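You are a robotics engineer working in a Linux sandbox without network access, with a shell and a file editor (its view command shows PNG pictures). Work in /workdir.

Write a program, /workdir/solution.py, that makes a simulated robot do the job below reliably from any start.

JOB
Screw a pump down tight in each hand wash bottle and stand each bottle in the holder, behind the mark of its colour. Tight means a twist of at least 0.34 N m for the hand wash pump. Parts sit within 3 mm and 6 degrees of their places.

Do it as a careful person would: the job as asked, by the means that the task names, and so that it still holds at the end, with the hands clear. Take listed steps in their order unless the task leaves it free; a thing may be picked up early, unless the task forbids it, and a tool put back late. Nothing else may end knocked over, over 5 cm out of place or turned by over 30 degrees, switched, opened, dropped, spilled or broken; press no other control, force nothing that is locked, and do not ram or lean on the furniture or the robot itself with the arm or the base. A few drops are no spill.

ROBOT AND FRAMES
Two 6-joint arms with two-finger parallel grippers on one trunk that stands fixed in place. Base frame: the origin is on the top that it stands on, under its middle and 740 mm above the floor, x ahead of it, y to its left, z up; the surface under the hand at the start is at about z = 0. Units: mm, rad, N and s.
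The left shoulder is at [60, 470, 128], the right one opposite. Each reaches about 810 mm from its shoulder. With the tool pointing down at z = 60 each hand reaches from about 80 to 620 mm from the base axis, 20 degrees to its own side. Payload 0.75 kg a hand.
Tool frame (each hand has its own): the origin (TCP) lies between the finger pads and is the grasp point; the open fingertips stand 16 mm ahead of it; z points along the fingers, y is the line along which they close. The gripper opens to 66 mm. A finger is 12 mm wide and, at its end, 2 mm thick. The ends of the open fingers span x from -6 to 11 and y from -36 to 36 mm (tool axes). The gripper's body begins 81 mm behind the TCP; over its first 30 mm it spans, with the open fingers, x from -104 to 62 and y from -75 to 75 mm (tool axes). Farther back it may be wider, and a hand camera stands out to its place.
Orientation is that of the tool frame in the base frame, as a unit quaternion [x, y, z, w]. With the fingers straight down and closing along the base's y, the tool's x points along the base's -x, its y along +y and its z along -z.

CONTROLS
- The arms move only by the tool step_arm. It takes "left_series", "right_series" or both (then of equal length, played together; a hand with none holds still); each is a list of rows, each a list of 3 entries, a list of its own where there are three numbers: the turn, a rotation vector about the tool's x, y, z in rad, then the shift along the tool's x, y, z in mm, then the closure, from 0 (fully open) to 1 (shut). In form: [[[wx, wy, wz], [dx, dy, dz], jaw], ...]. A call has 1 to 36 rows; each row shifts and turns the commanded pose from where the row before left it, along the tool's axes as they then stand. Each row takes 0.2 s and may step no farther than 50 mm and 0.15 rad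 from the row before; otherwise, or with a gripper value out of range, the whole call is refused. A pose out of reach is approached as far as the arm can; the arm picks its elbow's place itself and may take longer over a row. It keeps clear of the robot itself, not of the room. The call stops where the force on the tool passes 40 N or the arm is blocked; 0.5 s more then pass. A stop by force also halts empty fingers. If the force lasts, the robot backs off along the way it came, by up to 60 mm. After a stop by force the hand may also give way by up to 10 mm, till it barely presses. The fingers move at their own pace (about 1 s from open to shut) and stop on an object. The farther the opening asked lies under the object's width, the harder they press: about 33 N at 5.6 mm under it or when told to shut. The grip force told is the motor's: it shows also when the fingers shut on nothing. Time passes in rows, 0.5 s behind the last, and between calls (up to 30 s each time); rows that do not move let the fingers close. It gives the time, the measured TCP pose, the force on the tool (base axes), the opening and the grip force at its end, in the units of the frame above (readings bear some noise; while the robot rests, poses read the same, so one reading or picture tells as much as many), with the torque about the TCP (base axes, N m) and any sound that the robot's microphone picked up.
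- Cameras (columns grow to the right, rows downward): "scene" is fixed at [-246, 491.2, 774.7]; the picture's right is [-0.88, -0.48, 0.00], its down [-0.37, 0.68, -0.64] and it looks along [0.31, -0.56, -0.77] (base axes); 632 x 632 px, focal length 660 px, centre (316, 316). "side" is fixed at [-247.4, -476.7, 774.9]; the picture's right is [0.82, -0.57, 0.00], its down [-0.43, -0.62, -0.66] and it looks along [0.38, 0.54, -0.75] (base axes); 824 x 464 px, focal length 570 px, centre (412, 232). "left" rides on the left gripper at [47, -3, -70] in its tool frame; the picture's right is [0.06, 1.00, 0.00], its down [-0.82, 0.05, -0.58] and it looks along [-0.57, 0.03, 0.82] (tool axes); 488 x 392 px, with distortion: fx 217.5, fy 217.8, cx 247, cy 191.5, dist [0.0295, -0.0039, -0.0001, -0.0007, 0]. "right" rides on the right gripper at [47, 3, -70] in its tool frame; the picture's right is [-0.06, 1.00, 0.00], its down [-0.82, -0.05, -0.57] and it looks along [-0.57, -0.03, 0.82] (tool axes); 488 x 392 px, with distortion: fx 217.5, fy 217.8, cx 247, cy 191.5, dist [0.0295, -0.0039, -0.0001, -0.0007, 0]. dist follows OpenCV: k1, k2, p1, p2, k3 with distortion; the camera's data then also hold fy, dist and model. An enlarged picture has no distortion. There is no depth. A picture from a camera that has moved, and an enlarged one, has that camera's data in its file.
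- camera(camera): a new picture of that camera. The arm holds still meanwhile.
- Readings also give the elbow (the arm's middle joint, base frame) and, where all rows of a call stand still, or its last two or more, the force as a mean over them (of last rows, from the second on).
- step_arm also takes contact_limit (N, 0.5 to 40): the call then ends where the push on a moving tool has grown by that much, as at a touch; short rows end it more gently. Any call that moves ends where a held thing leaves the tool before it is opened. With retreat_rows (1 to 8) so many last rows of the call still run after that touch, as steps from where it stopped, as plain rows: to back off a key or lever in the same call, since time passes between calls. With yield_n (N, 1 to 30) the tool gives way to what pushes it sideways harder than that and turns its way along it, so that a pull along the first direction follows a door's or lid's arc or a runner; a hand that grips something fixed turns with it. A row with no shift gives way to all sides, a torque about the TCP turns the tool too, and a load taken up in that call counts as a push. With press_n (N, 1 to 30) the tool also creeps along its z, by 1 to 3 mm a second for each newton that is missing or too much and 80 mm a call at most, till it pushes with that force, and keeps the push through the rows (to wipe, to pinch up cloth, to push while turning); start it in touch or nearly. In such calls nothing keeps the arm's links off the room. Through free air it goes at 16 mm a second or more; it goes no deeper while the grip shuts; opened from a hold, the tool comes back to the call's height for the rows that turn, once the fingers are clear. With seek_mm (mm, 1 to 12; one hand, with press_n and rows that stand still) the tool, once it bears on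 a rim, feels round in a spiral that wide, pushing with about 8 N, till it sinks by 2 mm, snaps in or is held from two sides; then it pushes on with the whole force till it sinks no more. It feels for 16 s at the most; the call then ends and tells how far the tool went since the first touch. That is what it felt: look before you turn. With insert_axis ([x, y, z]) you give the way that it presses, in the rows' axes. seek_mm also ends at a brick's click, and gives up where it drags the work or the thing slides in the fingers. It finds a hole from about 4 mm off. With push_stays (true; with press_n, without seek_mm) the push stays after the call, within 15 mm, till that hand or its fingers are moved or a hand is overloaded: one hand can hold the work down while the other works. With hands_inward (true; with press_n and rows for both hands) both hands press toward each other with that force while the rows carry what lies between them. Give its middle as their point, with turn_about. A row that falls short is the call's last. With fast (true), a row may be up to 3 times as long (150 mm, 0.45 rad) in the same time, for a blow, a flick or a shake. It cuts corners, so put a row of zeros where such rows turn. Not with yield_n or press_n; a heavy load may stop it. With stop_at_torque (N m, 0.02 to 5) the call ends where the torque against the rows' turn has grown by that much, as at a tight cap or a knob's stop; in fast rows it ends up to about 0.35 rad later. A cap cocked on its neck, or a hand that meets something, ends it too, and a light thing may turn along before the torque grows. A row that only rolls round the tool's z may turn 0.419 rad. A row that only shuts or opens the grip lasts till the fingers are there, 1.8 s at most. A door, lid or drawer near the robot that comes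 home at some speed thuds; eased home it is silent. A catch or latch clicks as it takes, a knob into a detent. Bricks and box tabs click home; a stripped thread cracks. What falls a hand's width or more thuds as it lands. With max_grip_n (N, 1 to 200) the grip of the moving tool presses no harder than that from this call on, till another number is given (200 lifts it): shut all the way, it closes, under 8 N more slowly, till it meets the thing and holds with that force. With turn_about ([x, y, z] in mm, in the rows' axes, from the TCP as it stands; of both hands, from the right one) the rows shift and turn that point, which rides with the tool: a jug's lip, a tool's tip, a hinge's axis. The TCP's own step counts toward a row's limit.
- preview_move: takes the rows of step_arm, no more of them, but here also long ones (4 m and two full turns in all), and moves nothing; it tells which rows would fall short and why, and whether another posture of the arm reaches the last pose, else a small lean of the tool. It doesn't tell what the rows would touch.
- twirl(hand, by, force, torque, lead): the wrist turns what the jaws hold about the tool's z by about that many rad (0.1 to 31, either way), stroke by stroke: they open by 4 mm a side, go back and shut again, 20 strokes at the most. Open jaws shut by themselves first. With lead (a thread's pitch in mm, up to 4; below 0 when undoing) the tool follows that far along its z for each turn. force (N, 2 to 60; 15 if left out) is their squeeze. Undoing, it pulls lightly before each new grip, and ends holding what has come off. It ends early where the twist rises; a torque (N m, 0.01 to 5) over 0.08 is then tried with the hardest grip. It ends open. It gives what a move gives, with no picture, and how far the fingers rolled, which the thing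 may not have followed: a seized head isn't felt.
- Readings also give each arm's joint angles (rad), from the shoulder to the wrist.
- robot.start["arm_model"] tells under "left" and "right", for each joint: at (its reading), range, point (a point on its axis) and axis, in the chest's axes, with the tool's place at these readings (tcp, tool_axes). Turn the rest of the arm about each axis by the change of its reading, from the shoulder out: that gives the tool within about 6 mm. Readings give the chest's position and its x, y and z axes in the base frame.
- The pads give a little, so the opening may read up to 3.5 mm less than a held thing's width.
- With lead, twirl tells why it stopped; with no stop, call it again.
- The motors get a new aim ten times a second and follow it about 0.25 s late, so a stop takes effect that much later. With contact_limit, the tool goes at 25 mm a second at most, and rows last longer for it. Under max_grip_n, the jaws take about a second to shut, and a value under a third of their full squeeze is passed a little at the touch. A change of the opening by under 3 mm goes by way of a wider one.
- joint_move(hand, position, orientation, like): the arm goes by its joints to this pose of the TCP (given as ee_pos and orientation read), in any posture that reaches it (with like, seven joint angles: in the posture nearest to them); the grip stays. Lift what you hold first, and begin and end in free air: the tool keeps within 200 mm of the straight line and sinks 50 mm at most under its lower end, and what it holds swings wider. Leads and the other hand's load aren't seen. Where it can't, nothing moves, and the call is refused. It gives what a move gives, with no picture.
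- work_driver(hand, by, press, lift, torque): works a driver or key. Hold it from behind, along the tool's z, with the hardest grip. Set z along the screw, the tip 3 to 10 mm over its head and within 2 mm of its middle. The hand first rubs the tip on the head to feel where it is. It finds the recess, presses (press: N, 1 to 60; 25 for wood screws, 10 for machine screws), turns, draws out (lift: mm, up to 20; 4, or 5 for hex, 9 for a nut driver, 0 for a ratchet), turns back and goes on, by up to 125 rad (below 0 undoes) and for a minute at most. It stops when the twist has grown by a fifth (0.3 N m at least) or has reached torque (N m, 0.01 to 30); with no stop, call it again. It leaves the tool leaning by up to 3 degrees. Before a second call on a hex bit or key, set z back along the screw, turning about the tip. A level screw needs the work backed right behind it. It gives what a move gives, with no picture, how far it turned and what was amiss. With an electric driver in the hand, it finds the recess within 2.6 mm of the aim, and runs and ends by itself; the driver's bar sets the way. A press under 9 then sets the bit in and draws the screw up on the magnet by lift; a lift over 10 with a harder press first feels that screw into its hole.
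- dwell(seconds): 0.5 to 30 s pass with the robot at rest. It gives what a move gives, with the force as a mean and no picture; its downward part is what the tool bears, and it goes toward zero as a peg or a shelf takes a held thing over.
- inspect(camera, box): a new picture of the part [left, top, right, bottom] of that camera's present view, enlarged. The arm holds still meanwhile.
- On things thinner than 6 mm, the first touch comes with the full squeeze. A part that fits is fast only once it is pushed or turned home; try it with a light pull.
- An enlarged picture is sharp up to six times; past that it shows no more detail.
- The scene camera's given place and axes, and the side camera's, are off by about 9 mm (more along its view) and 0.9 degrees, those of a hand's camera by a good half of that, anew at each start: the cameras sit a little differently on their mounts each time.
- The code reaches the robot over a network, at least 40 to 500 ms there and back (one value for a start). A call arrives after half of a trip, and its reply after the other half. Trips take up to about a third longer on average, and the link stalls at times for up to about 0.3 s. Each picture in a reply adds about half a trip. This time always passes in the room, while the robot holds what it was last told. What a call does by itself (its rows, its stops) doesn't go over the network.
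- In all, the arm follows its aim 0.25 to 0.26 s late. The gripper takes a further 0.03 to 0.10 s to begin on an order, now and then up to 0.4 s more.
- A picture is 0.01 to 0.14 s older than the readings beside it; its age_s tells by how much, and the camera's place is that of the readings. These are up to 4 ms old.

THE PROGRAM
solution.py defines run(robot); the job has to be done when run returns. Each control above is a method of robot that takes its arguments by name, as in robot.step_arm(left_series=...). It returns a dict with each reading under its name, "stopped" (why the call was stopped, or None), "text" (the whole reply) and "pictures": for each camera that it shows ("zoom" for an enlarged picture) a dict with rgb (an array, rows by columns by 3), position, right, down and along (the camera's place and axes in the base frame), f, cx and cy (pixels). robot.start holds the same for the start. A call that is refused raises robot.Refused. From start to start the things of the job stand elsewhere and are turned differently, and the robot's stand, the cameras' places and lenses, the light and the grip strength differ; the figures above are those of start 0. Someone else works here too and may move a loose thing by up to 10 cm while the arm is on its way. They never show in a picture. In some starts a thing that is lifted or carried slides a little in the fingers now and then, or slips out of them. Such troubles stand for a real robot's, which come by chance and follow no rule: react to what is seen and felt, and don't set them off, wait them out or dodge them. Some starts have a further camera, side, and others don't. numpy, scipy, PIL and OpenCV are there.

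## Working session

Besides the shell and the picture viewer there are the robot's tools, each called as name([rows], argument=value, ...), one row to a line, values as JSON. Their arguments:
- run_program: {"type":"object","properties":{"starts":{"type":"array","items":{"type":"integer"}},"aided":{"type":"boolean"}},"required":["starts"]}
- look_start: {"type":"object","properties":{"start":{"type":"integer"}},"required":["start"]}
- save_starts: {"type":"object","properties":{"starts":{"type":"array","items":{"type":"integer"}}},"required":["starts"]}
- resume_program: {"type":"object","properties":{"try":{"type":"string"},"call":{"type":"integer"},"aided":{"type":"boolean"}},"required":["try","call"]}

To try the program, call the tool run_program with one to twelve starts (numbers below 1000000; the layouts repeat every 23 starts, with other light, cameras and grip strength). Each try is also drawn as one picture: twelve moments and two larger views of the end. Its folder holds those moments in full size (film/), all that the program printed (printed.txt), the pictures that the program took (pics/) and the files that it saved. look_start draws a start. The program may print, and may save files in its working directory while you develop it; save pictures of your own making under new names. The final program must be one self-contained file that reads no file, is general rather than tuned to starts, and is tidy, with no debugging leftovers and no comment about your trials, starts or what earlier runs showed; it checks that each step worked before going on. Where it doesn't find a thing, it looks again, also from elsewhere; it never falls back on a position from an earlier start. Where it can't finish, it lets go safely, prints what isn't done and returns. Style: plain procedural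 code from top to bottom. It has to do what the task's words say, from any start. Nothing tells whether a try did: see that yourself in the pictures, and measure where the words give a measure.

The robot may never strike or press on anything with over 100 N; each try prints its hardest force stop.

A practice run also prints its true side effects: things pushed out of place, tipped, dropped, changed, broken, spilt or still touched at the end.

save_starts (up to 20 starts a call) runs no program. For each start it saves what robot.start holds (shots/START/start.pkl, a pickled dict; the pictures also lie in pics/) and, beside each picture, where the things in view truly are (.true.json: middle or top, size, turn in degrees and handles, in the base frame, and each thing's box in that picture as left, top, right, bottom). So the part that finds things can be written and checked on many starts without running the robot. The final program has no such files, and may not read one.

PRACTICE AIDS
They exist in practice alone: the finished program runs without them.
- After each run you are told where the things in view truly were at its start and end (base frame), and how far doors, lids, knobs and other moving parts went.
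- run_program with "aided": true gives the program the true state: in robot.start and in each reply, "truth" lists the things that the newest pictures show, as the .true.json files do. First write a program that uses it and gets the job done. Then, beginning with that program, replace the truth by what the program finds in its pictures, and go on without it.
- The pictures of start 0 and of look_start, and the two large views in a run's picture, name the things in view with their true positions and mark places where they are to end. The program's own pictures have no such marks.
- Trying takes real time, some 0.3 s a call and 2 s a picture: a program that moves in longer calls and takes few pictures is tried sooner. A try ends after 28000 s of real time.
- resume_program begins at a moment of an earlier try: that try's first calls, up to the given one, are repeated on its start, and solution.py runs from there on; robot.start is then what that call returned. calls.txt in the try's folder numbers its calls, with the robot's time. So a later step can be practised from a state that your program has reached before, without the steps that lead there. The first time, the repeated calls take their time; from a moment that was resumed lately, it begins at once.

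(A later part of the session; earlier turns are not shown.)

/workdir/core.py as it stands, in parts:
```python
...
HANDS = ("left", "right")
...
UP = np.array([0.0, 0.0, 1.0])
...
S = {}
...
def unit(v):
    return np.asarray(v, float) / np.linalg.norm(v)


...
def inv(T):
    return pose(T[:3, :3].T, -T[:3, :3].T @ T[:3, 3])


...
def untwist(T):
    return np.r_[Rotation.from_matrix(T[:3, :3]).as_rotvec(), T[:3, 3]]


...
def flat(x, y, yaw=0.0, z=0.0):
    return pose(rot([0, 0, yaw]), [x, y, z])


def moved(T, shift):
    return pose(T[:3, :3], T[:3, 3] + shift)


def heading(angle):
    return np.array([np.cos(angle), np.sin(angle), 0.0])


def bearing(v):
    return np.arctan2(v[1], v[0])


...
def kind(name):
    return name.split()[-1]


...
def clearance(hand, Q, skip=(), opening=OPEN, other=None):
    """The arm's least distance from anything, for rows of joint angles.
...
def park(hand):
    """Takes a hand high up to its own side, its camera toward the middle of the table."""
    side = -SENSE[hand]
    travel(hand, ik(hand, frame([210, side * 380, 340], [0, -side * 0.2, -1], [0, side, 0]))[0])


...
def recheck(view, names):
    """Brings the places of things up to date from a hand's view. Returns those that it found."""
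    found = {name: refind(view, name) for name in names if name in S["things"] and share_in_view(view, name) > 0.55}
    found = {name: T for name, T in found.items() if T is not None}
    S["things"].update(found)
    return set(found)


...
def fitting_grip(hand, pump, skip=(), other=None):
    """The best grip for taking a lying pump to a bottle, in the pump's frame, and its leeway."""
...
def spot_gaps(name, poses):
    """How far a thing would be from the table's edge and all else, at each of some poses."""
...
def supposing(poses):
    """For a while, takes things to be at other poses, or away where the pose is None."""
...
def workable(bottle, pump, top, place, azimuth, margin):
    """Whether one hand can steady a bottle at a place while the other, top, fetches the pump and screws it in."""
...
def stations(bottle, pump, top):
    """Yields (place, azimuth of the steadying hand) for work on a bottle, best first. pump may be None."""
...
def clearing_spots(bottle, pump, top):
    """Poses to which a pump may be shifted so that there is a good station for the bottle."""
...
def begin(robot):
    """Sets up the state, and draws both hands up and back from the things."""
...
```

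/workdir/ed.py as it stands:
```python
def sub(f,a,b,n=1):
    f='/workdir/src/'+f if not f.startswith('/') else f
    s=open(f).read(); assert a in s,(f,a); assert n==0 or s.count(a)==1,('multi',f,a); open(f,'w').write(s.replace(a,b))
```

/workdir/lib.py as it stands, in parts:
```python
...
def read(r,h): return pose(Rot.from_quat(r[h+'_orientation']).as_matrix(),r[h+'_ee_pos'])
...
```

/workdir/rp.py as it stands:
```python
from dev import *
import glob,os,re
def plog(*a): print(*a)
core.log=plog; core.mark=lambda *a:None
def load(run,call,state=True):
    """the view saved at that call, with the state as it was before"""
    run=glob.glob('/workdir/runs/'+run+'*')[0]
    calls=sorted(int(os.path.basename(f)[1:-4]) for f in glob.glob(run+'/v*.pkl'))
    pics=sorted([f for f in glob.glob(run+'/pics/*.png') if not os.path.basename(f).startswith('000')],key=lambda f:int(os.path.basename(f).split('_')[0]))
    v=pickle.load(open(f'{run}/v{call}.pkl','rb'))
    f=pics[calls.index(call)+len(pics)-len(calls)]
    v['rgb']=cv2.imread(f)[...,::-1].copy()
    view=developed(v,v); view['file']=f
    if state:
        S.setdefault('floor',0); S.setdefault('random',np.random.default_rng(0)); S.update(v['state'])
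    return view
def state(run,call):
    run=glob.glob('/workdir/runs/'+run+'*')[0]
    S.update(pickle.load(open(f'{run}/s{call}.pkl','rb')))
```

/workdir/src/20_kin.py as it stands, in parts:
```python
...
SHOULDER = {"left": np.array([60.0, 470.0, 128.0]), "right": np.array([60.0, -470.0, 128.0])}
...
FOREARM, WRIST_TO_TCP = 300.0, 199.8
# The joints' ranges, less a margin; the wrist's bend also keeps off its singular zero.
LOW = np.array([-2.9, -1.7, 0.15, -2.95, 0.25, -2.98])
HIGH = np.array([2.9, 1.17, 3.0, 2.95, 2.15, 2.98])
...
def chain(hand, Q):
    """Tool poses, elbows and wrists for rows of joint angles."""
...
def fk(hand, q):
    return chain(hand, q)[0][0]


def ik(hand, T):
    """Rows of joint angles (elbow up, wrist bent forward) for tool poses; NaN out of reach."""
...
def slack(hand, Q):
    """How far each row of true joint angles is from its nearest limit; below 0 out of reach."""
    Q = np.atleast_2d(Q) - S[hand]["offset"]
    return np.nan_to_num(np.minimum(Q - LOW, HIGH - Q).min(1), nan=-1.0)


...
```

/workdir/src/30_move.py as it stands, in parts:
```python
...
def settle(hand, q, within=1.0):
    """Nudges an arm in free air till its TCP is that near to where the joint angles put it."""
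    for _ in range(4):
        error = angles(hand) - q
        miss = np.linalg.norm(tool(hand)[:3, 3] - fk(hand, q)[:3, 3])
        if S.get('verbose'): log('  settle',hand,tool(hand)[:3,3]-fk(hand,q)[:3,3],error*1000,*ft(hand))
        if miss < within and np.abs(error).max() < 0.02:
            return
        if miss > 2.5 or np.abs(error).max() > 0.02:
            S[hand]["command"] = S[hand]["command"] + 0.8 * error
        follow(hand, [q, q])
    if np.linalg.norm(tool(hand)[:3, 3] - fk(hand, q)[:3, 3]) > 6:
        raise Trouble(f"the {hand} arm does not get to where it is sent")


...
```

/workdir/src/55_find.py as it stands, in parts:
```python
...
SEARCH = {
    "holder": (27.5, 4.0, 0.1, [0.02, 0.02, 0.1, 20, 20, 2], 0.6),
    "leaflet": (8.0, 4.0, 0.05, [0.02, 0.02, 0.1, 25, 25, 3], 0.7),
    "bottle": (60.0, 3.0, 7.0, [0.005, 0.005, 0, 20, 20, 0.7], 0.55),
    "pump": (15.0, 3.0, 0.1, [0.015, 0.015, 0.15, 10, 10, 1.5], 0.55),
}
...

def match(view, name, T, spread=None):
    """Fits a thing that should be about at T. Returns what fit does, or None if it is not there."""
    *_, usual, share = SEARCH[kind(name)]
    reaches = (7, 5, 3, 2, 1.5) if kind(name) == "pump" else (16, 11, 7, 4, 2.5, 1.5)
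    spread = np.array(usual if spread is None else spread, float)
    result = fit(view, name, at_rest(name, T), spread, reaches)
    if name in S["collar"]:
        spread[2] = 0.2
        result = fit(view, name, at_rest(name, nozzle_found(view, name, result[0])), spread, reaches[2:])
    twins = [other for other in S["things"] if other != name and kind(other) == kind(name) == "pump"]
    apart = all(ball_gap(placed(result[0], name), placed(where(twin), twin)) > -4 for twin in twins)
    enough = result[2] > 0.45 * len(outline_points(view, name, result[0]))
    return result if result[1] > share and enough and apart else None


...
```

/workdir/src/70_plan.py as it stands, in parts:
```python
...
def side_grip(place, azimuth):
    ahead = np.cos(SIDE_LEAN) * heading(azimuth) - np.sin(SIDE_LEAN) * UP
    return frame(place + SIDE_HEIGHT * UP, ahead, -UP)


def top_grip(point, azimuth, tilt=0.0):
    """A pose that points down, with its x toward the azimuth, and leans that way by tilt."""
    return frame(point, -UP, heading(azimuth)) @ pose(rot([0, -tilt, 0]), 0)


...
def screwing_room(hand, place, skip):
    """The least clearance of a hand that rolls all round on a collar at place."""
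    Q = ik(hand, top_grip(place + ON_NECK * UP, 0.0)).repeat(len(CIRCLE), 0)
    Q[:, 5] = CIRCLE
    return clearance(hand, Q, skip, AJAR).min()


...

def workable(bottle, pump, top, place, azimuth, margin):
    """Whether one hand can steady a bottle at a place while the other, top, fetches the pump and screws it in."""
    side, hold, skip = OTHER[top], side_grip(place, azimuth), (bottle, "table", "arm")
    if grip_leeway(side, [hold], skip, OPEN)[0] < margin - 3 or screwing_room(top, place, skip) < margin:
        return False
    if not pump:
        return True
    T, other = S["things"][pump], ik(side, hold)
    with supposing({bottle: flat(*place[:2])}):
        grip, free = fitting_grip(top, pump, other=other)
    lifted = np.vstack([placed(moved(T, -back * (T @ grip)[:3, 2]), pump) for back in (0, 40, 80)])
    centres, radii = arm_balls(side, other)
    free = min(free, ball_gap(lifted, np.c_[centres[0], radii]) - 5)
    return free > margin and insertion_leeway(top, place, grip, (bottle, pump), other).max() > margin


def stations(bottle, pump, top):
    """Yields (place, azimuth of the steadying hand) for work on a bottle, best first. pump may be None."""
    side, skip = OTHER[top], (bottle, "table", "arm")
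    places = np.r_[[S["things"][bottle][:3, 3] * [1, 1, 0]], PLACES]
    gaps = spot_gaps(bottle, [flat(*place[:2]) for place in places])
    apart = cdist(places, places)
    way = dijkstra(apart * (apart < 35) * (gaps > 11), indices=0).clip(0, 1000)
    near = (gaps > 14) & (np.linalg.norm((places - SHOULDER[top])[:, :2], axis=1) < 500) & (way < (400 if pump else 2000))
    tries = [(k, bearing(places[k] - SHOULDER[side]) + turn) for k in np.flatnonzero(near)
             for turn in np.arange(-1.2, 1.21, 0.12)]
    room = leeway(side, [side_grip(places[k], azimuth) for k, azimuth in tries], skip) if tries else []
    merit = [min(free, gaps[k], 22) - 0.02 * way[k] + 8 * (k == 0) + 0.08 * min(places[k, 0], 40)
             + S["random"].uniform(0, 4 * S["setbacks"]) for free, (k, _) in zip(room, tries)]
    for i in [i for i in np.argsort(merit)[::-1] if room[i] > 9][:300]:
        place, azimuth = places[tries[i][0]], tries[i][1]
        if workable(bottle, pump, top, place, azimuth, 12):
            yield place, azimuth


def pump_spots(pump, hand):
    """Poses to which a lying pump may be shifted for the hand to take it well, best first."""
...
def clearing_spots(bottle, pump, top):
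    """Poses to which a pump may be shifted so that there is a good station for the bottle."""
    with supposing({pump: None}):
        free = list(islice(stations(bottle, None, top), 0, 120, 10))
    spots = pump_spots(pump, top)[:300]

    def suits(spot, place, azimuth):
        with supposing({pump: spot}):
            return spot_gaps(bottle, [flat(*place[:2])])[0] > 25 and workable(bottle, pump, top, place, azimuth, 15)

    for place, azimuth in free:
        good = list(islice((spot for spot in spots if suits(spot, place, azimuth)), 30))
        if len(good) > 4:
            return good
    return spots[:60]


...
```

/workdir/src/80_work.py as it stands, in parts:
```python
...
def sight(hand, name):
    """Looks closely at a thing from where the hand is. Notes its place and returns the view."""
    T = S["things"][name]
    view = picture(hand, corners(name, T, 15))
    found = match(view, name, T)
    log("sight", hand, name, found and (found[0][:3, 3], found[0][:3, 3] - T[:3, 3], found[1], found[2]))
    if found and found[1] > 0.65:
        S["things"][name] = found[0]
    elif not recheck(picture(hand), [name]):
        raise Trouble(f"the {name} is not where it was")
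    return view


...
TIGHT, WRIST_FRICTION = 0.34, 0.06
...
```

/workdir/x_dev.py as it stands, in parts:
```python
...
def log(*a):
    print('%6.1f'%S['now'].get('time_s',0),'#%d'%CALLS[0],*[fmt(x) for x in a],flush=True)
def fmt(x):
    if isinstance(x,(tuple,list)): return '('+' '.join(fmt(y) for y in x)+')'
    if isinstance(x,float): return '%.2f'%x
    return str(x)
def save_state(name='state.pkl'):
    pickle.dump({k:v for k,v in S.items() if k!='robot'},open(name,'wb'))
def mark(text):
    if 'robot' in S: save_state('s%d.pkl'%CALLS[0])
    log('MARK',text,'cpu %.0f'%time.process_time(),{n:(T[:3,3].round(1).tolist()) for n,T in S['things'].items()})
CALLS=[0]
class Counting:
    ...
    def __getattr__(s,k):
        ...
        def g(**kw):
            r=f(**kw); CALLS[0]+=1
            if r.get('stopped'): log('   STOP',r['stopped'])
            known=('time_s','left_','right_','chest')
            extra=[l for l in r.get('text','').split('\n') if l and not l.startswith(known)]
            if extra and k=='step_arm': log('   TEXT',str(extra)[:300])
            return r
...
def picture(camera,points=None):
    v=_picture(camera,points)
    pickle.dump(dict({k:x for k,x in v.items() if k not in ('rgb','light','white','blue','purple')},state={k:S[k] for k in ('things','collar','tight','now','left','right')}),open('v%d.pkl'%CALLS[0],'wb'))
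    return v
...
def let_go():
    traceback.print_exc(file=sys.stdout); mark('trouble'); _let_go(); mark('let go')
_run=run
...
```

View /workdir/v/a.png

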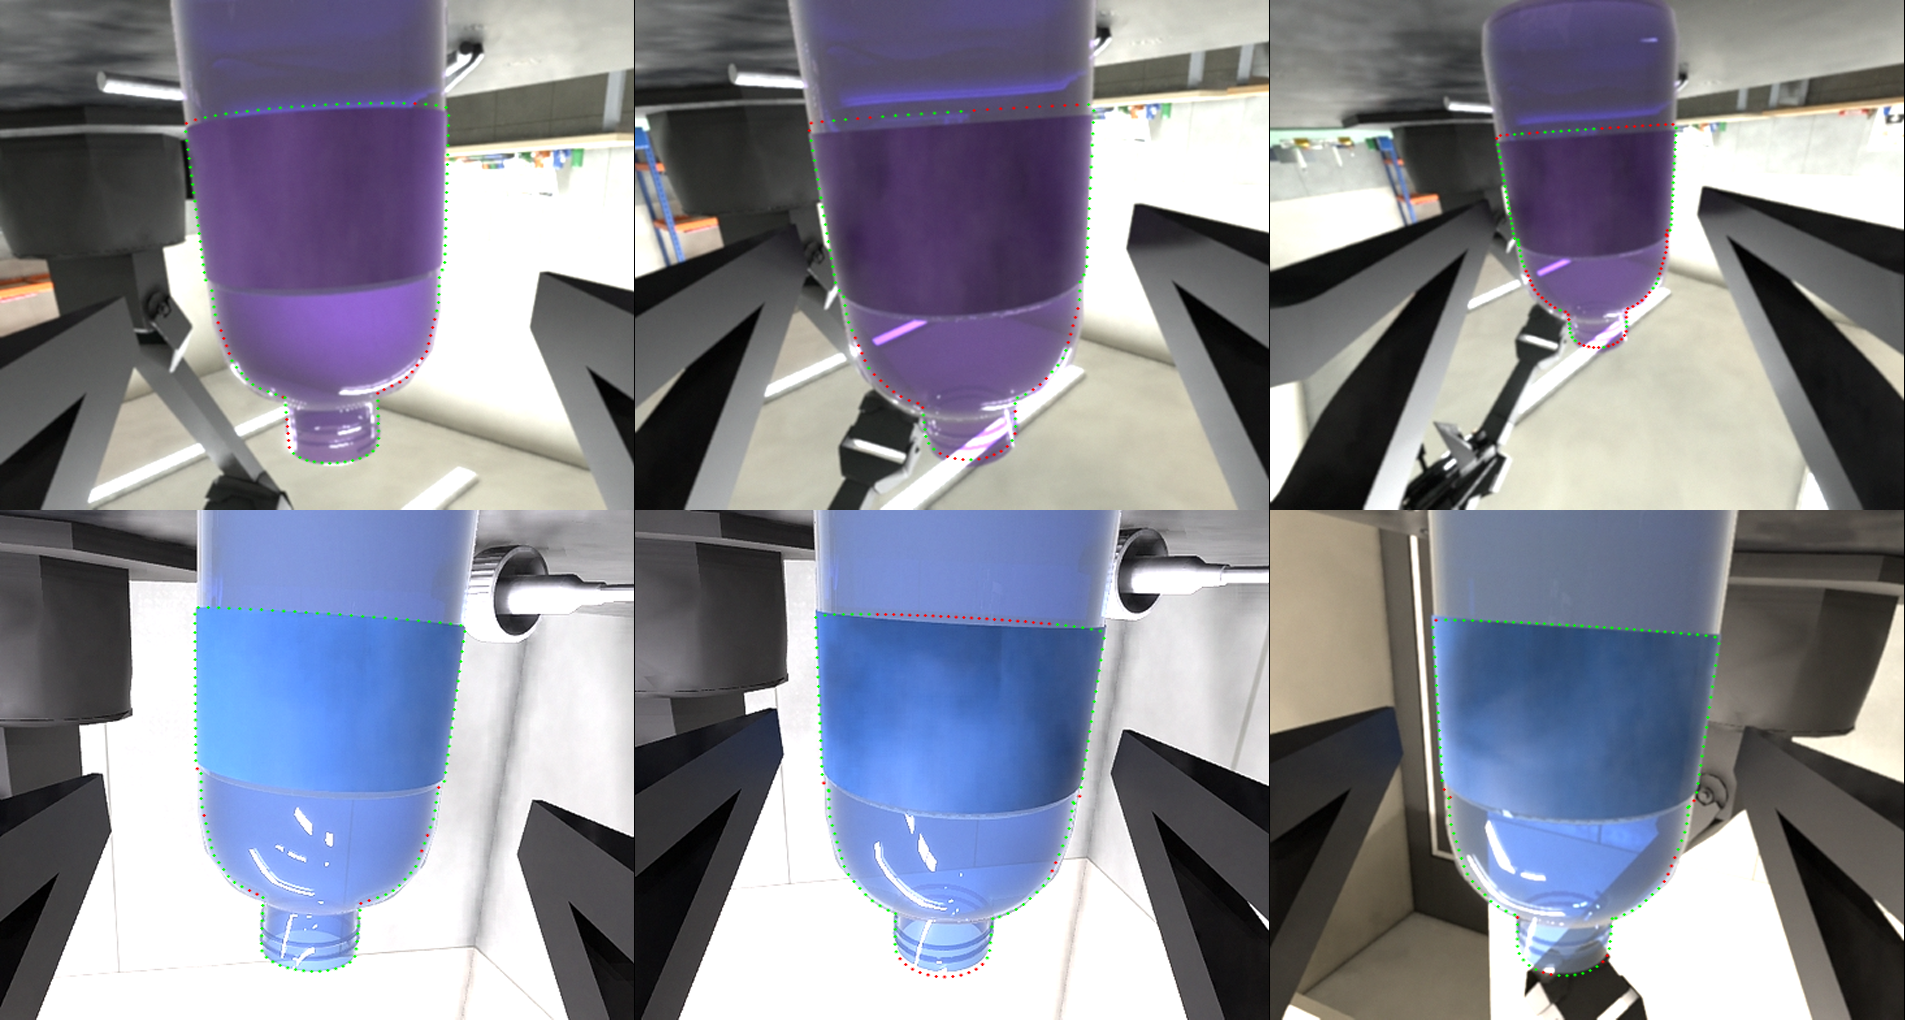

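```bash
cd /workdir && ls runs/022_start33/s*.pkl; cat > t.py <<'E'
from rp import *
core.log=lambda *a:None
state('022_start33',236) if os.path.exists('runs/022_start33/s236.pkl') else None
fs=sorted(int(os.path.basename(f)[1:-4]) for f in glob.glob('runs/022_start33/s*.pkl')); print(fs)
c=[f for f in fs if f<=237][-1]; state('022_start33',c)
b,p,top='purple bottle','first pump','left'
print({n:T[:3,3] for n,T in S['things'].items()})
with supposing({p:None}):
    free=list(islice(stations(b,None,top),0,120,10))
print(free)
t=time.time(); good=clearing_spots(b,p,top); print(len(good),time.time()-t,[(g[:2,3].round().tolist(),round(np.degrees(bearing(g[:3,2])))) for g in good])
c=[f for f in fs if f>=318][0]; state('022_start33',c); print(S['things'][p][:3,3],np.degrees(bearing(S['things'][p][:3,2])))
print(fitting_grip(top,p,(b,'arm'))[1]); print(next(stations(b,p,top),None))
for pl,az in free: print(pl,workable(b,p,top,pl,az,12),spot_gaps(b,[flat(*pl[:2])]))
E
OPENBLAS_NUM_THREADS=1 python3 t.py
```

```text
runs/022_start33/s135.pkl
runs/022_start33/s237.pkl
runs/022_start33/s318.pkl
runs/022_start33/s322.pkl
runs/022_start33/s327.pkl
runs/022_start33/s388.pkl
runs/022_start33/s484.pkl
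runs/022_start33/s516.pkl
runs/022_start33/s552.pkl
runs/022_start33/s555.pkl
runs/022_start33/s70.pkl
[70, 135, 237, 318, 322, 327, 388, 484, 516, 552, 555]
{'leaflet': array([377.98, 104.38,   0.11]), 'holder': array([181.45,  24.32,   0.16]), 'purple bottle': array([ 10.17, 139.38,  -0.11]), 'first pump': array([ 90.59, 219.08,  15.89]), 'blue bottle': array([ 160.73, -225.34,    0.  ])}
[(array([ 40., 240.,   0.]), np.float64(1.9589578937827876)), (array([ 85., 240.,   0.]), np.float64(1.655599600408397))]
60 2.6624653339385986 [([100.0, 285.0], -179), ([145.0, 240.0], -119), ([160.0, 315.0], -149), ([115.0, 270.0], -179), ([100.0, 285.0], -149), ([115.0, 270.0], -149), ([130.0, 300.0], -149), ([55.0, 285.0], -179), ([160.0, 315.0], -119), ([190.0, 285.0], -119), ([145.0, 240.0], -29), ([145.0, 285.0], -119), ([40.0, 255.0], 151), ([160.0, 270.0], -119), ([190.0, 330.0], -149), ([25.0, 270.0], 151), ([160.0, 270.0], 61), ([85.0, 255.0], -29), ([175.0, 255.0], 61), ([100.0, 240.0], 151), ([190.0, 330.0], -119), ([175.0, 300.0], -119), ([175.0, 255.0], -119), ([130.0, 255.0], 1), ([130.0, 255.0], -29), ([145.0, 285.0], 61), ([10.0, 285.0], -179), ([145.0, 240.0], 1), ([85.0, 300.0], -179), ([100.0, 285.0], 1), ([130.0, 255.0], -179), ([115.0, 225.0], -29), ([190.0, 285.0], 91), ([130.0, 255.0], -119), ([70.0, 225.0], 1), ([10.0, 240.0], 151), ([145.0, 240.0], 61), ([10.0, 285.0], 151), ([115.0, 270.0], 1), ([115.0, 270.0], -29), ([145.0, 285.0], 31), ([100.0, 240.0], -29), ([85.0, 300.0], -149), ([160.0, 225.0], -29), ([160.0, 225.0], -119), ([100.0, 240.0], 1), ([145.0, 285.0], 1), ([85.0, 210.0], -29), ([145.0, 285.0], -149), ([55.0, 285.0], -29), ([70.0, 270.0], -29), ([130.0, 300.0], -119), ([85.0, 255.0], 151), ([175.0, 210.0], 31), ([160.0, 225.0], 31), ([25.0, 270.0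], -179), ([160.0, 270.0], 31), ([70.0, 270.0], 1), ([115.0, 225.0], 1), ([130.0, 255.0], 31)]
[114.13 269.69  15.92] -178.72339561755533
56.99183456610436
None
[ 40. 240.   0.] False [13.79]
[ 85. 240.   0.] False [-14.03]
```

```bash
cd /workdir && cat > t.py <<'E'
from ed import sub
sub('20_kin.py','''# The joints' ranges, less a margin; the wrist's bend also keeps off its singular zero.
LOW = np.array([-2.9, -1.7, 0.15, -2.95, 0.25, -2.98])''','''# The joints' ranges, less a margin; the elbow and the wrist also keep off their straight postures.
LOW = np.array([-2.9, -1.7, 0.42, -2.95, 0.25, -2.98])''')
sub('30_move.py','fk(hand, q)[:3, 3]) > 6:','fk(hand, q)[:3, 3]) > 4 + 3 * within:')
sub('70_plan.py','def workable(bottle, pump, top, place, azimuth, margin):','def workable(bottle, pump, top, place, azimuth, margin=12):')
sub('70_plan.py','[0] < margin - 3 or screwing_room(top, place, skip) < margin:','[0] < 9 or screwing_room(top, place, skip) < 12:')
sub('70_plan.py','top, place, azimuth, 12):','top, place, azimuth):')
sub('70_plan.py','''        free = list(islice(stations(bottle, None, top), 0, 120, 10))
    spots = pump_spots(pump, top)[:300]
''','''        free = list(islice(stations(bottle, None, top), 120))
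    spots, good = pump_spots(pump, top)[:600], []
''')
sub('70_plan.py','''    for place, azimuth in free:
        good = list(islice((spot for spot in spots if suits(spot, place, azimuth)), 30))
        if len(good) > 4:
            return good
    return spots[:60]''','''    for place, azimuth in free[::len(free) // 12 + 1]:
        good += islice((spot for spot in spots if suits(spot, place, azimuth)), 30)
        if len(good) > 8:
            break
    return good or list(S["random"].permutation(spots)[:60])''')
sub('55_find.py','''def match(view, name, T, spread=None):''','''def match(view, name, T, spread=None, share=None):''')
sub('55_find.py','''    *_, usual, share = SEARCH[kind(name)]
''','''    *_, usual, least = SEARCH[kind(name)]
''')
sub('55_find.py','result[1] > share and','result[1] > (share or least) and')
sub('80_work.py','''    found = match(view, name, T)
    log("sight"''','''    found = match(view, name, T, share=0.4)
    log("sight"''')
sub('80_work.py','''    elif not recheck(picture(hand), [name]):
        raise''','''    elif not (found and np.linalg.norm((found[0] - T)[:3, 3]) < 3 or recheck(picture(hand), [name])):
        raise''')
s=open('x_dev.py').read()
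s=s.replace("""    print('%6.1f'%S['now'].get('time_s',0),'#%d'%CALLS[0],*[fmt(x) for x in a],flush=True)""","""    with open('log.txt','a') as f: print('%6.1f'%S['now'].get('time_s',0),'#%d'%CALLS[0],*[fmt(x) for x in a],file=f)""")
s=s.replace("known=('time_s','left_','right_','chest')","known=('time_s','left_','right_','chest','left joints allow','right joints allow','stops so far')")
s=s.replace("traceback.print_exc(file=sys.stdout); mark('trouble')","log('Trouble:',sys.exc_info()[1],'@','>'.join(f.name for f in traceback.extract_tb(sys.exc_info()[2])[1:])); mark('trouble')")
open('x_dev.py','w').write(s)
E
python3 t.py
cat > show.sh <<'E'
#!/bin/bash
grep -v -E "refind|cal (left|right)" runs/$1/log.txt | cut -c1-${2:-170}
E
cat > sum.sh <<'E'
#!/bin/bash
for d in runs/$1_*; do echo "== $d"; grep -E "Trouble|MOVED|STOP|TIGHT|TEXT${2:+|$2}" $d/log.txt | cut -c1-190 | awk '!(/TEXT/ && n++>2)'; grep -E "While|Not done|Error" $d/printed.txt; done
E
chmod +x sum.sh
cat > x1.py <<'E'

def run(robot):
    begin(robot)
    for h in HANDS: park(h)
    S['floor']=-100; rnd=S['random']; out=[]
    while len(out)<500:
        h=HANDS[len(out)%2]; sh=len(out)%4<2
        c=SHOULDER[h]*[1,1,0] if sh else np.zeros(3)
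        p=c+rnd.uniform(60,230)*heading(rnd.uniform(-np.pi,np.pi))+rnd.uniform(20,200)*UP
        if p[0]<-90 or abs(p[1])>480: continue
        T=top_grip(p,rnd.uniform(-np.pi,np.pi),rnd.uniform(-.6,.6)) if rnd.random()<.75 else side_grip(p*[1,1,0],rnd.uniform(-np.pi,np.pi))
        q=ik(h,T)[0]
        if slack(h,q)[0]<.05 or not -45<clearance(h,q,('table',))[0]<-5: continue
        away=unit((p-c)*[1,1,0]); V=moved(T,110*away+20*UP); qv=ik(h,V)[0]
        if slack(h,qv)[0]<.05 or clearance(h,qv,('table',))[0]<40: continue
        Q=np.r_[np.linspace(S[h]['command'],qv,13),np.linspace(qv,q,25)[1:]]
        if clearance(h,Q[:13],('table',)).min()<35: continue
        P=chain(h,Q)[0]; rows=[]
        for a,b in zip(P,P[1:]):
            d=untwist(inv(a)@b); rows.append([d[:3].tolist(),d[3:].tolist(),0.0])
        try: t=robot.preview_move(**{h+'_series':rows})['text']
        except robot.Refused as e: t='REFUSED '+str(e)
        out.append((h,sh,Q[1:],t))
    pickle.dump(out,open('probe.pkl','wb')); save_state()
E
./build.sh x_dev.py x1.py
```

```text
(no output)
```

run_program(starts=[4])

```text
start 4: the program ran to its end; ended at 247 s after 504 calls; force stops 0; side effects: none; picture: runs/023_start4/film.png
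truly, at the start (base frame, mm): bottle holder middle [145.0, 80.0, 14.0], turned -80.0 degrees; hand wash bottle middle [143.0, -130.0, 56.0], turned 62.0 degrees; hand wash bottle middle [178.0, 231.0, 56.0], turned -79.0 degrees; hand wash pump middle [28.0, 319.0, 11.0], turned -116.0 degrees; hand wash pump middle [219.0, -245.0, 11.0], turned -78.0 degrees; hand wash leaflet middle [455.0, 113.0, 133.0], turned -82.0 degrees
truly, at the end (base frame, mm): bottle holder middle [145.0, 80.0, 14.0], turned -80.0 degrees; hand wash bottle middle [143.0, -130.0, 56.0], turned 62.0 degrees; hand wash bottle middle [178.0, 231.0, 56.0], turned -79.0 degrees; hand wash pump middle [28.0, 319.0, 11.0], turned -116.0 degrees; hand wash pump middle [219.0, -245.0, 11.0], turned -78.0 degrees; hand wash leaflet middle [455.0, 113.0, 133.0], turned -82.0 degrees
```

```bash
cd /workdir && ls && wc -l src/*.py && cat build.sh && cat x1.py && ls runs | tail -20
```

```text
C008.pkl
C015.pkl
__pycache__
a.py
all.pkl
b.py
bg
build.sh
core.py
dev.py
ed.py
em.py
lay.py
lib.py
lib0.py
mont.py
old
p.out
p1.out
p2.out
par.sh
pics
pnp.py
pnp1.pkl
pnp10.pkl
pnp17.pkl
pnp8.pkl
rp.py
runs
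shots
show.sh
solution.py
src
start0
sum.sh
t.py
t2.py
t3.py
t4.py
v
vis.py
x1.py
x_dev.py
   95 src/10_head.py
   83 src/20_kin.py
  115 src/30_move.py
  191 src/40_room.py
  250 src/50_see.py
  141 src/55_find.py
   49 src/60_cal.py
  194 src/65_look.py
  221 src/70_plan.py
  378 src/80_work.py
  103 src/90_main.py
 1820 total
#!/bin/bash
# build.sh [extra]: core.py = src/*.py; solution.py = core + extra
cd /workdir; cat src/*.py > core.py
if [ -n "$1" ]; then cat core.py "$@" > solution.py; else cp core.py solution.py; fi
python3 -m py_compile solution.py

def run(robot):
    begin(robot)
    for h in HANDS: park(h)
    S['floor']=-100; rnd=S['random']; out=[]
    while len(out)<500:
        h=HANDS[len(out)%2]; sh=len(out)%4<2
        c=SHOULDER[h]*[1,1,0] if sh else np.zeros(3)
        p=c+rnd.uniform(60,230)*heading(rnd.uniform(-np.pi,np.pi))+rnd.uniform(20,200)*UP
        if p[0]<-90 or abs(p[1])>480: continue
        T=top_grip(p,rnd.uniform(-np.pi,np.pi),rnd.uniform(-.6,.6)) if rnd.random()<.75 else side_grip(p*[1,1,0],rnd.uniform(-np.pi,np.pi))
        q=ik(h,T)[0]
        if slack(h,q)[0]<.05 or not -45<clearance(h,q,('table',))[0]<-5: continue
        away=unit((p-c)*[1,1,0]); V=moved(T,110*away+20*UP); qv=ik(h,V)[0]
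        if slack(h,qv)[0]<.05 or clearance(h,qv,('table',))[0]<40: continue
        Q=np.r_[np.linspace(S[h]['command'],qv,13),np.linspace(qv,q,25)[1:]]
        if clearance(h,Q[:13],('table',)).min()<35: continue
        P=chain(h,Q)[0]; rows=[]
        for a,b in zip(P,P[1:]):
            d=untwist(inv(a)@b); rows.append([d[:3].tolist(),d[3:].tolist(),0.0])
        try: t=robot.preview_move(**{h+'_series':rows})['text']
        except robot.Refused as e: t='REFUSED '+str(e)
        out.append((h,sh,Q[1:],t))
    pickle.dump(out,open('probe.pkl','wb')); save_state()
012_start8
013_start8
014_start8
015_start8
016_start8
017_start8
018_start8
019_start10
019_start8
020_start10
020_start8
021_start10
021_start8
022_start0
022_start2
022_start33
022_start4
022_start5
022_start7
023_start4
```

```bash
cd /workdir && cat src/10_head.py src/20_kin.py src/30_move.py
```

```text
"""Screws a pump into each hand wash bottle and stands each bottle in the holder.

Lengths are in mm and angles in rad. A pose is a 4 x 4 matrix in the base frame.
"""
from contextlib import contextmanager
from itertools import islice

import cv2
import numpy as np
from scipy.optimize import least_squares
from scipy.sparse.csgraph import dijkstra
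from scipy.spatial.distance import cdist
from scipy.spatial.transform import Rotation

HANDS = ("left", "right")
OTHER = {"left": "right", "right": "left"}
COLOURS = ("blue", "purple")
UP = np.array([0.0, 0.0, 1.0])

# What the program knows: the robot, its last readings, each arm's state and the things found.
S = {}


class Trouble(Exception):
    """A step did not work; the message says which."""


# ---------------------------------------------------------------- geometry

def unit(v):
    return np.asarray(v, float) / np.linalg.norm(v)


def rot(v):
    return cv2.Rodrigues(np.asarray(v, float))[0]


def pose(R, p):
    T = np.eye(4)
    T[:3, :3], T[:3, 3] = R, p
    return T


def inv(T):
    return pose(T[:3, :3].T, -T[:3, :3].T @ T[:3, 3])


def apply(T, P):
    return np.asarray(P, float) @ T[:3, :3].T + T[:3, 3]


def twist(v):
    """The pose that turns by the rotation vector v[:3] and shifts by v[3:]."""
    return pose(rot(v[:3]), v[3:])


def untwist(T):
    return np.r_[Rotation.from_matrix(T[:3, :3]).as_rotvec(), T[:3, 3]]


def frame(p, z, x):
    """The pose at p with its z along z and its x as near to x as may be."""
    z = unit(z)
    x = unit(np.asarray(x, float) - z * np.dot(x, z))
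    return pose(np.c_[x, np.cross(z, x), z], p)


def flat(x, y, yaw=0.0, z=0.0):
    return pose(rot([0, 0, yaw]), [x, y, z])


def moved(T, shift):
    return pose(T[:3, :3], T[:3, 3] + shift)


def heading(angle):
    return np.array([np.cos(angle), np.sin(angle), 0.0])


def bearing(v):
    return np.arctan2(v[1], v[0])


def wrap(angle):
    return (angle + np.pi) % (2 * np.pi) - np.pi


def levelled(T):
    return flat(T[0, 3], T[1, 3], bearing(T[:3, 0]))


def lean(T):
    return np.arccos(np.clip(T[2, 2], -1, 1))


# ---------------------------------------------------------------- the arms' kinematics

SHOULDER = {"left": np.array([60.0, 470.0, 128.0]), "right": np.array([60.0, -470.0, 128.0])}
SENSE = {"left": -1.0, "right": 1.0}
UPPER_ARM = np.array([59.55, 0.0, 300.0])
FOREARM, WRIST_TO_TCP = 300.0, 199.8
# The joints' ranges, less a margin; the elbow and the wrist also keep off their straight postures.
LOW = np.array([-2.9, -1.7, 0.42, -2.95, 0.25, -2.98])
HIGH = np.array([2.9, 1.17, 3.0, 2.95, 2.15, 2.98])
OPEN = 66.0


def turns(axis, angles):
    R = np.zeros((len(angles), 3, 3))
    i, j = (axis + 1) % 3, (axis + 2) % 3
    R[:, axis, axis] = 1
    R[:, i, i] = R[:, j, j] = np.cos(angles)
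    R[:, j, i] = np.sin(angles)
    R[:, i, j] = -np.sin(angles)
    return R


def chain(hand, Q):
    """Tool poses, elbows and wrists for rows of joint angles."""
    Q, s = np.atleast_2d(Q), SENSE[hand]
    R = turns(2, s * Q[:, 0]) @ turns(1, Q[:, 1])
    elbow = SHOULDER[hand] + R @ UPPER_ARM
    R = R @ turns(1, Q[:, 2])
    wrist = elbow + FOREARM * R[:, :, 2]
    T = np.tile(np.eye(4), (len(Q), 1, 1))
    T[:, :3, :3] = R @ turns(2, s * Q[:, 3]) @ turns(1, Q[:, 4]) @ turns(2, s * Q[:, 5])
    T[:, :3, 3] = wrist + WRIST_TO_TCP * T[:, :3, 2]
    base = S[hand]["base"]
    return base @ T, apply(base, elbow), apply(base, wrist)


def fk(hand, q):
    return chain(hand, q)[0][0]


def ik(hand, T):
    """Rows of joint angles (elbow up, wrist bent forward) for tool poses; NaN out of reach."""
    T, s = inv(S[hand]["base"]) @ np.reshape(T, (-1, 4, 4)), SENSE[hand]
    w = T[:, :3, 3] - WRIST_TO_TCP * T[:, :3, 2] - SHOULDER[hand]
    d, upper = np.linalg.norm(w, axis=1), np.linalg.norm(UPPER_ARM)
    yaw, slope = np.arctan2(w[:, 1], w[:, 0]), np.arccos(w[:, 2] / d)
    with np.errstate(invalid="ignore"):
        q2 = slope - np.arccos((upper ** 2 + d ** 2 - FOREARM ** 2) / (2 * upper * d))
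        fore = slope + np.arccos((FOREARM ** 2 + d ** 2 - upper ** 2) / (2 * FOREARM * d))
    q2 -= np.arctan2(UPPER_ARM[0], UPPER_ARM[2])
    M = turns(1, -fore) @ turns(2, -yaw) @ T[:, :3, :3]
    return np.c_[s * yaw, q2, fore - q2, s * np.arctan2(M[:, 1, 2], M[:, 0, 2]),
                 np.arccos(np.clip(M[:, 2, 2], -1, 1)), s * np.arctan2(M[:, 2, 1], -M[:, 2, 0])]


def slack(hand, Q):
    """How far each row of true joint angles is from its nearest limit; below 0 out of reach."""
    Q = np.atleast_2d(Q) - S[hand]["offset"]
    return np.nan_to_num(np.minimum(Q - LOW, HIGH - Q).min(1), nan=-1.0)


def motor_angles(hand):
    """The joints as the motors read them, made finer by the TCP's reading."""
    now = S["now"]
    q = np.array(now[hand + "_joint angles"])[[0, 1, 3, 4, 5, 6]]
    P = chain(hand, q + np.r_[np.zeros((1, 6)), 1e-4 * np.eye(6)])[0][:, :3, 3]
    J = (P[1:] - P[0]).T / 1e-4
    miss = apply(S[hand]["base"], now[hand + "_ee_pos"]) - P[0]
    return q + J.T @ np.linalg.solve(J @ J.T + 1e4 * np.eye(3), miss)


def angles(hand):
    return motor_angles(hand) + S[hand]["offset"]


def tool(hand):
    return fk(hand, angles(hand))


def width(hand):
    return S["now"][hand + "_grip_width"]


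# ---------------------------------------------------------------- moving the soft joints

# How far each joint trails its command through friction.
FRICTION = np.array([4.0, 9.0, 8.5, 4.0, 2.5, 5.0]) * 1e-3


def sag(hand, Q):
    """How far the shoulder and the elbow come to rest below their commands."""
    T, elbow, wrist = chain(hand, Q)
    out = np.c_[np.cos(SENSE[hand] * Q[:, 0]), np.sin(SENSE[hand] * Q[:, 0])]
    e, w, t = (((P - SHOULDER[hand])[:, :2] * out).sum(1) for P in (elbow, wrist, T[:, :3, 3]))
    load = 0.35 * S[hand]["laden"]
    forearm = (1.25 + load) * (w - e) + (0.38 + load) * (t - w)
    drop = np.zeros_like(Q)
    drop[:, 1] = 2.4e-5 * ((2.25 + load) * e + forearm)
    drop[:, 2] = 2.6e-5 * forearm
    return drop


def rest_command(hand):
    """The command under which the arm would rest where it is now."""
    q = motor_angles(hand)
    return q - sag(hand, q[None])[0]


def step(hand, rows, **options):
    S["now"] = S["robot"].step_arm(**{hand + "_series": rows}, **options)
    return S["now"]["stopped"]


def follow(hand, Q, **options):
    """Runs through rows of true joint angles, one in 0.2 s. Returns why it stopped, or None."""
    arm = S[hand]
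    Q = np.atleast_2d(Q) - arm["offset"]
    last, commands = motor_angles(hand), [arm["command"]]
    for q, drop in zip(Q, sag(hand, Q)):
        arm["drag"] = np.clip(arm["drag"] + 4 * (q - last), -FRICTION, FRICTION)
        commands.append(q - drop + arm["drag"])
        last = q
    T = chain(hand, np.array(commands))[0]
    rows = []
    for a, b in zip(T, T[1:]):
        d = untwist(inv(a) @ b)
        n = int(max(np.linalg.norm(d[:3]) / 0.145, np.linalg.norm(d[3:]) / 49)) + 1
        for k in range(n):
            shift = rot(-d[:3] * k / n) @ d[3:] / n
            rows.append([(d[:3] / n).tolist(), shift.tolist(), arm["jaw"]])
    for i in range(0, len(rows), 36):
        stopped = step(hand, rows[i:i + 36], **options)
        if stopped:
            arm["command"], arm["drag"] = rest_command(hand), np.zeros(6)
            return stopped
    arm["command"] = commands[-1]
    return None


def paced(hand, Q, speed):
    """Rows along a path of joint angles, at speed mm a row, with a soft start and stop."""
    Q = np.array(Q)
    T = chain(hand, Q)[0]
    length = np.maximum(np.linalg.norm(np.diff(T[:, :3, 3], axis=0), axis=1),
                        260 * np.abs(np.diff(Q, axis=0)).max(1))
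    along = np.r_[0, np.cumsum(length + 1e-9)]
    n = int(np.ceil(along[-1] / speed)) + 3
    k = np.arange(n)
    s = np.cumsum(np.minimum(1, np.minimum((k + 1) / 2.5, ((n - k) / 4) ** 1.5)))
    return np.array([np.interp(s / s[-1] * along[-1], along, column) for column in Q.T]).T


def line(hand, A, B):
    """Joint angles along the straight line from one tool pose to another."""
    d = untwist(inv(A) @ B)
    n = int(max(np.linalg.norm(d[:3]) / 0.06, np.linalg.norm(d[3:]) / 10)) + 2
    return ik(hand, [A @ twist(d * t) for t in np.linspace(0, 1, n)])


def settle(hand, q, within=1.0):
    """Nudges an arm in free air till its TCP is that near to where the joint angles put it."""
    for _ in range(4):
        error = angles(hand) - q
        miss = np.linalg.norm(tool(hand)[:3, 3] - fk(hand, q)[:3, 3])
        if S.get('verbose'): log('  settle',hand,tool(hand)[:3,3]-fk(hand,q)[:3,3],error*1000,*ft(hand))
        if miss < within and np.abs(error).max() < 0.02:
            return
        if miss > 2.5 or np.abs(error).max() > 0.02:
            S[hand]["command"] = S[hand]["command"] + 0.8 * error
        follow(hand, [q, q])
    if np.linalg.norm(tool(hand)[:3, 3] - fk(hand, q)[:3, 3]) > 4 + 3 * within:
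        raise Trouble(f"the {hand} arm does not get to where it is sent")


def slide(hand, T, speed=10, within=None, **options):
    """Moves the tool along a straight line. Returns why it stopped, or None."""
    Q = line(hand, tool(hand), T)
    if slack(hand, Q).min() < -0.04:
        raise Trouble(f"a pose is out of the {hand} arm's reach")
    stopped = follow(hand, paced(hand, Q, speed), **options)
    if within and not stopped:
        settle(hand, Q[-1], within)
    return stopped


def set_jaws(hand, opening, **options):
    """Opens or shuts the fingers, and returns the opening that they come to."""
    S[hand]["jaw"] = max(1 - opening / OPEN, 0.0)
    still = [[0, 0, 0], [0, 0, 0], S[hand]["jaw"]]
    step(hand, [still], **options)
    for _ in range(4):
        before = width(hand)
        step(hand, [still])
        if abs(width(hand) - before) < 0.4:
            break
    return width(hand)
```

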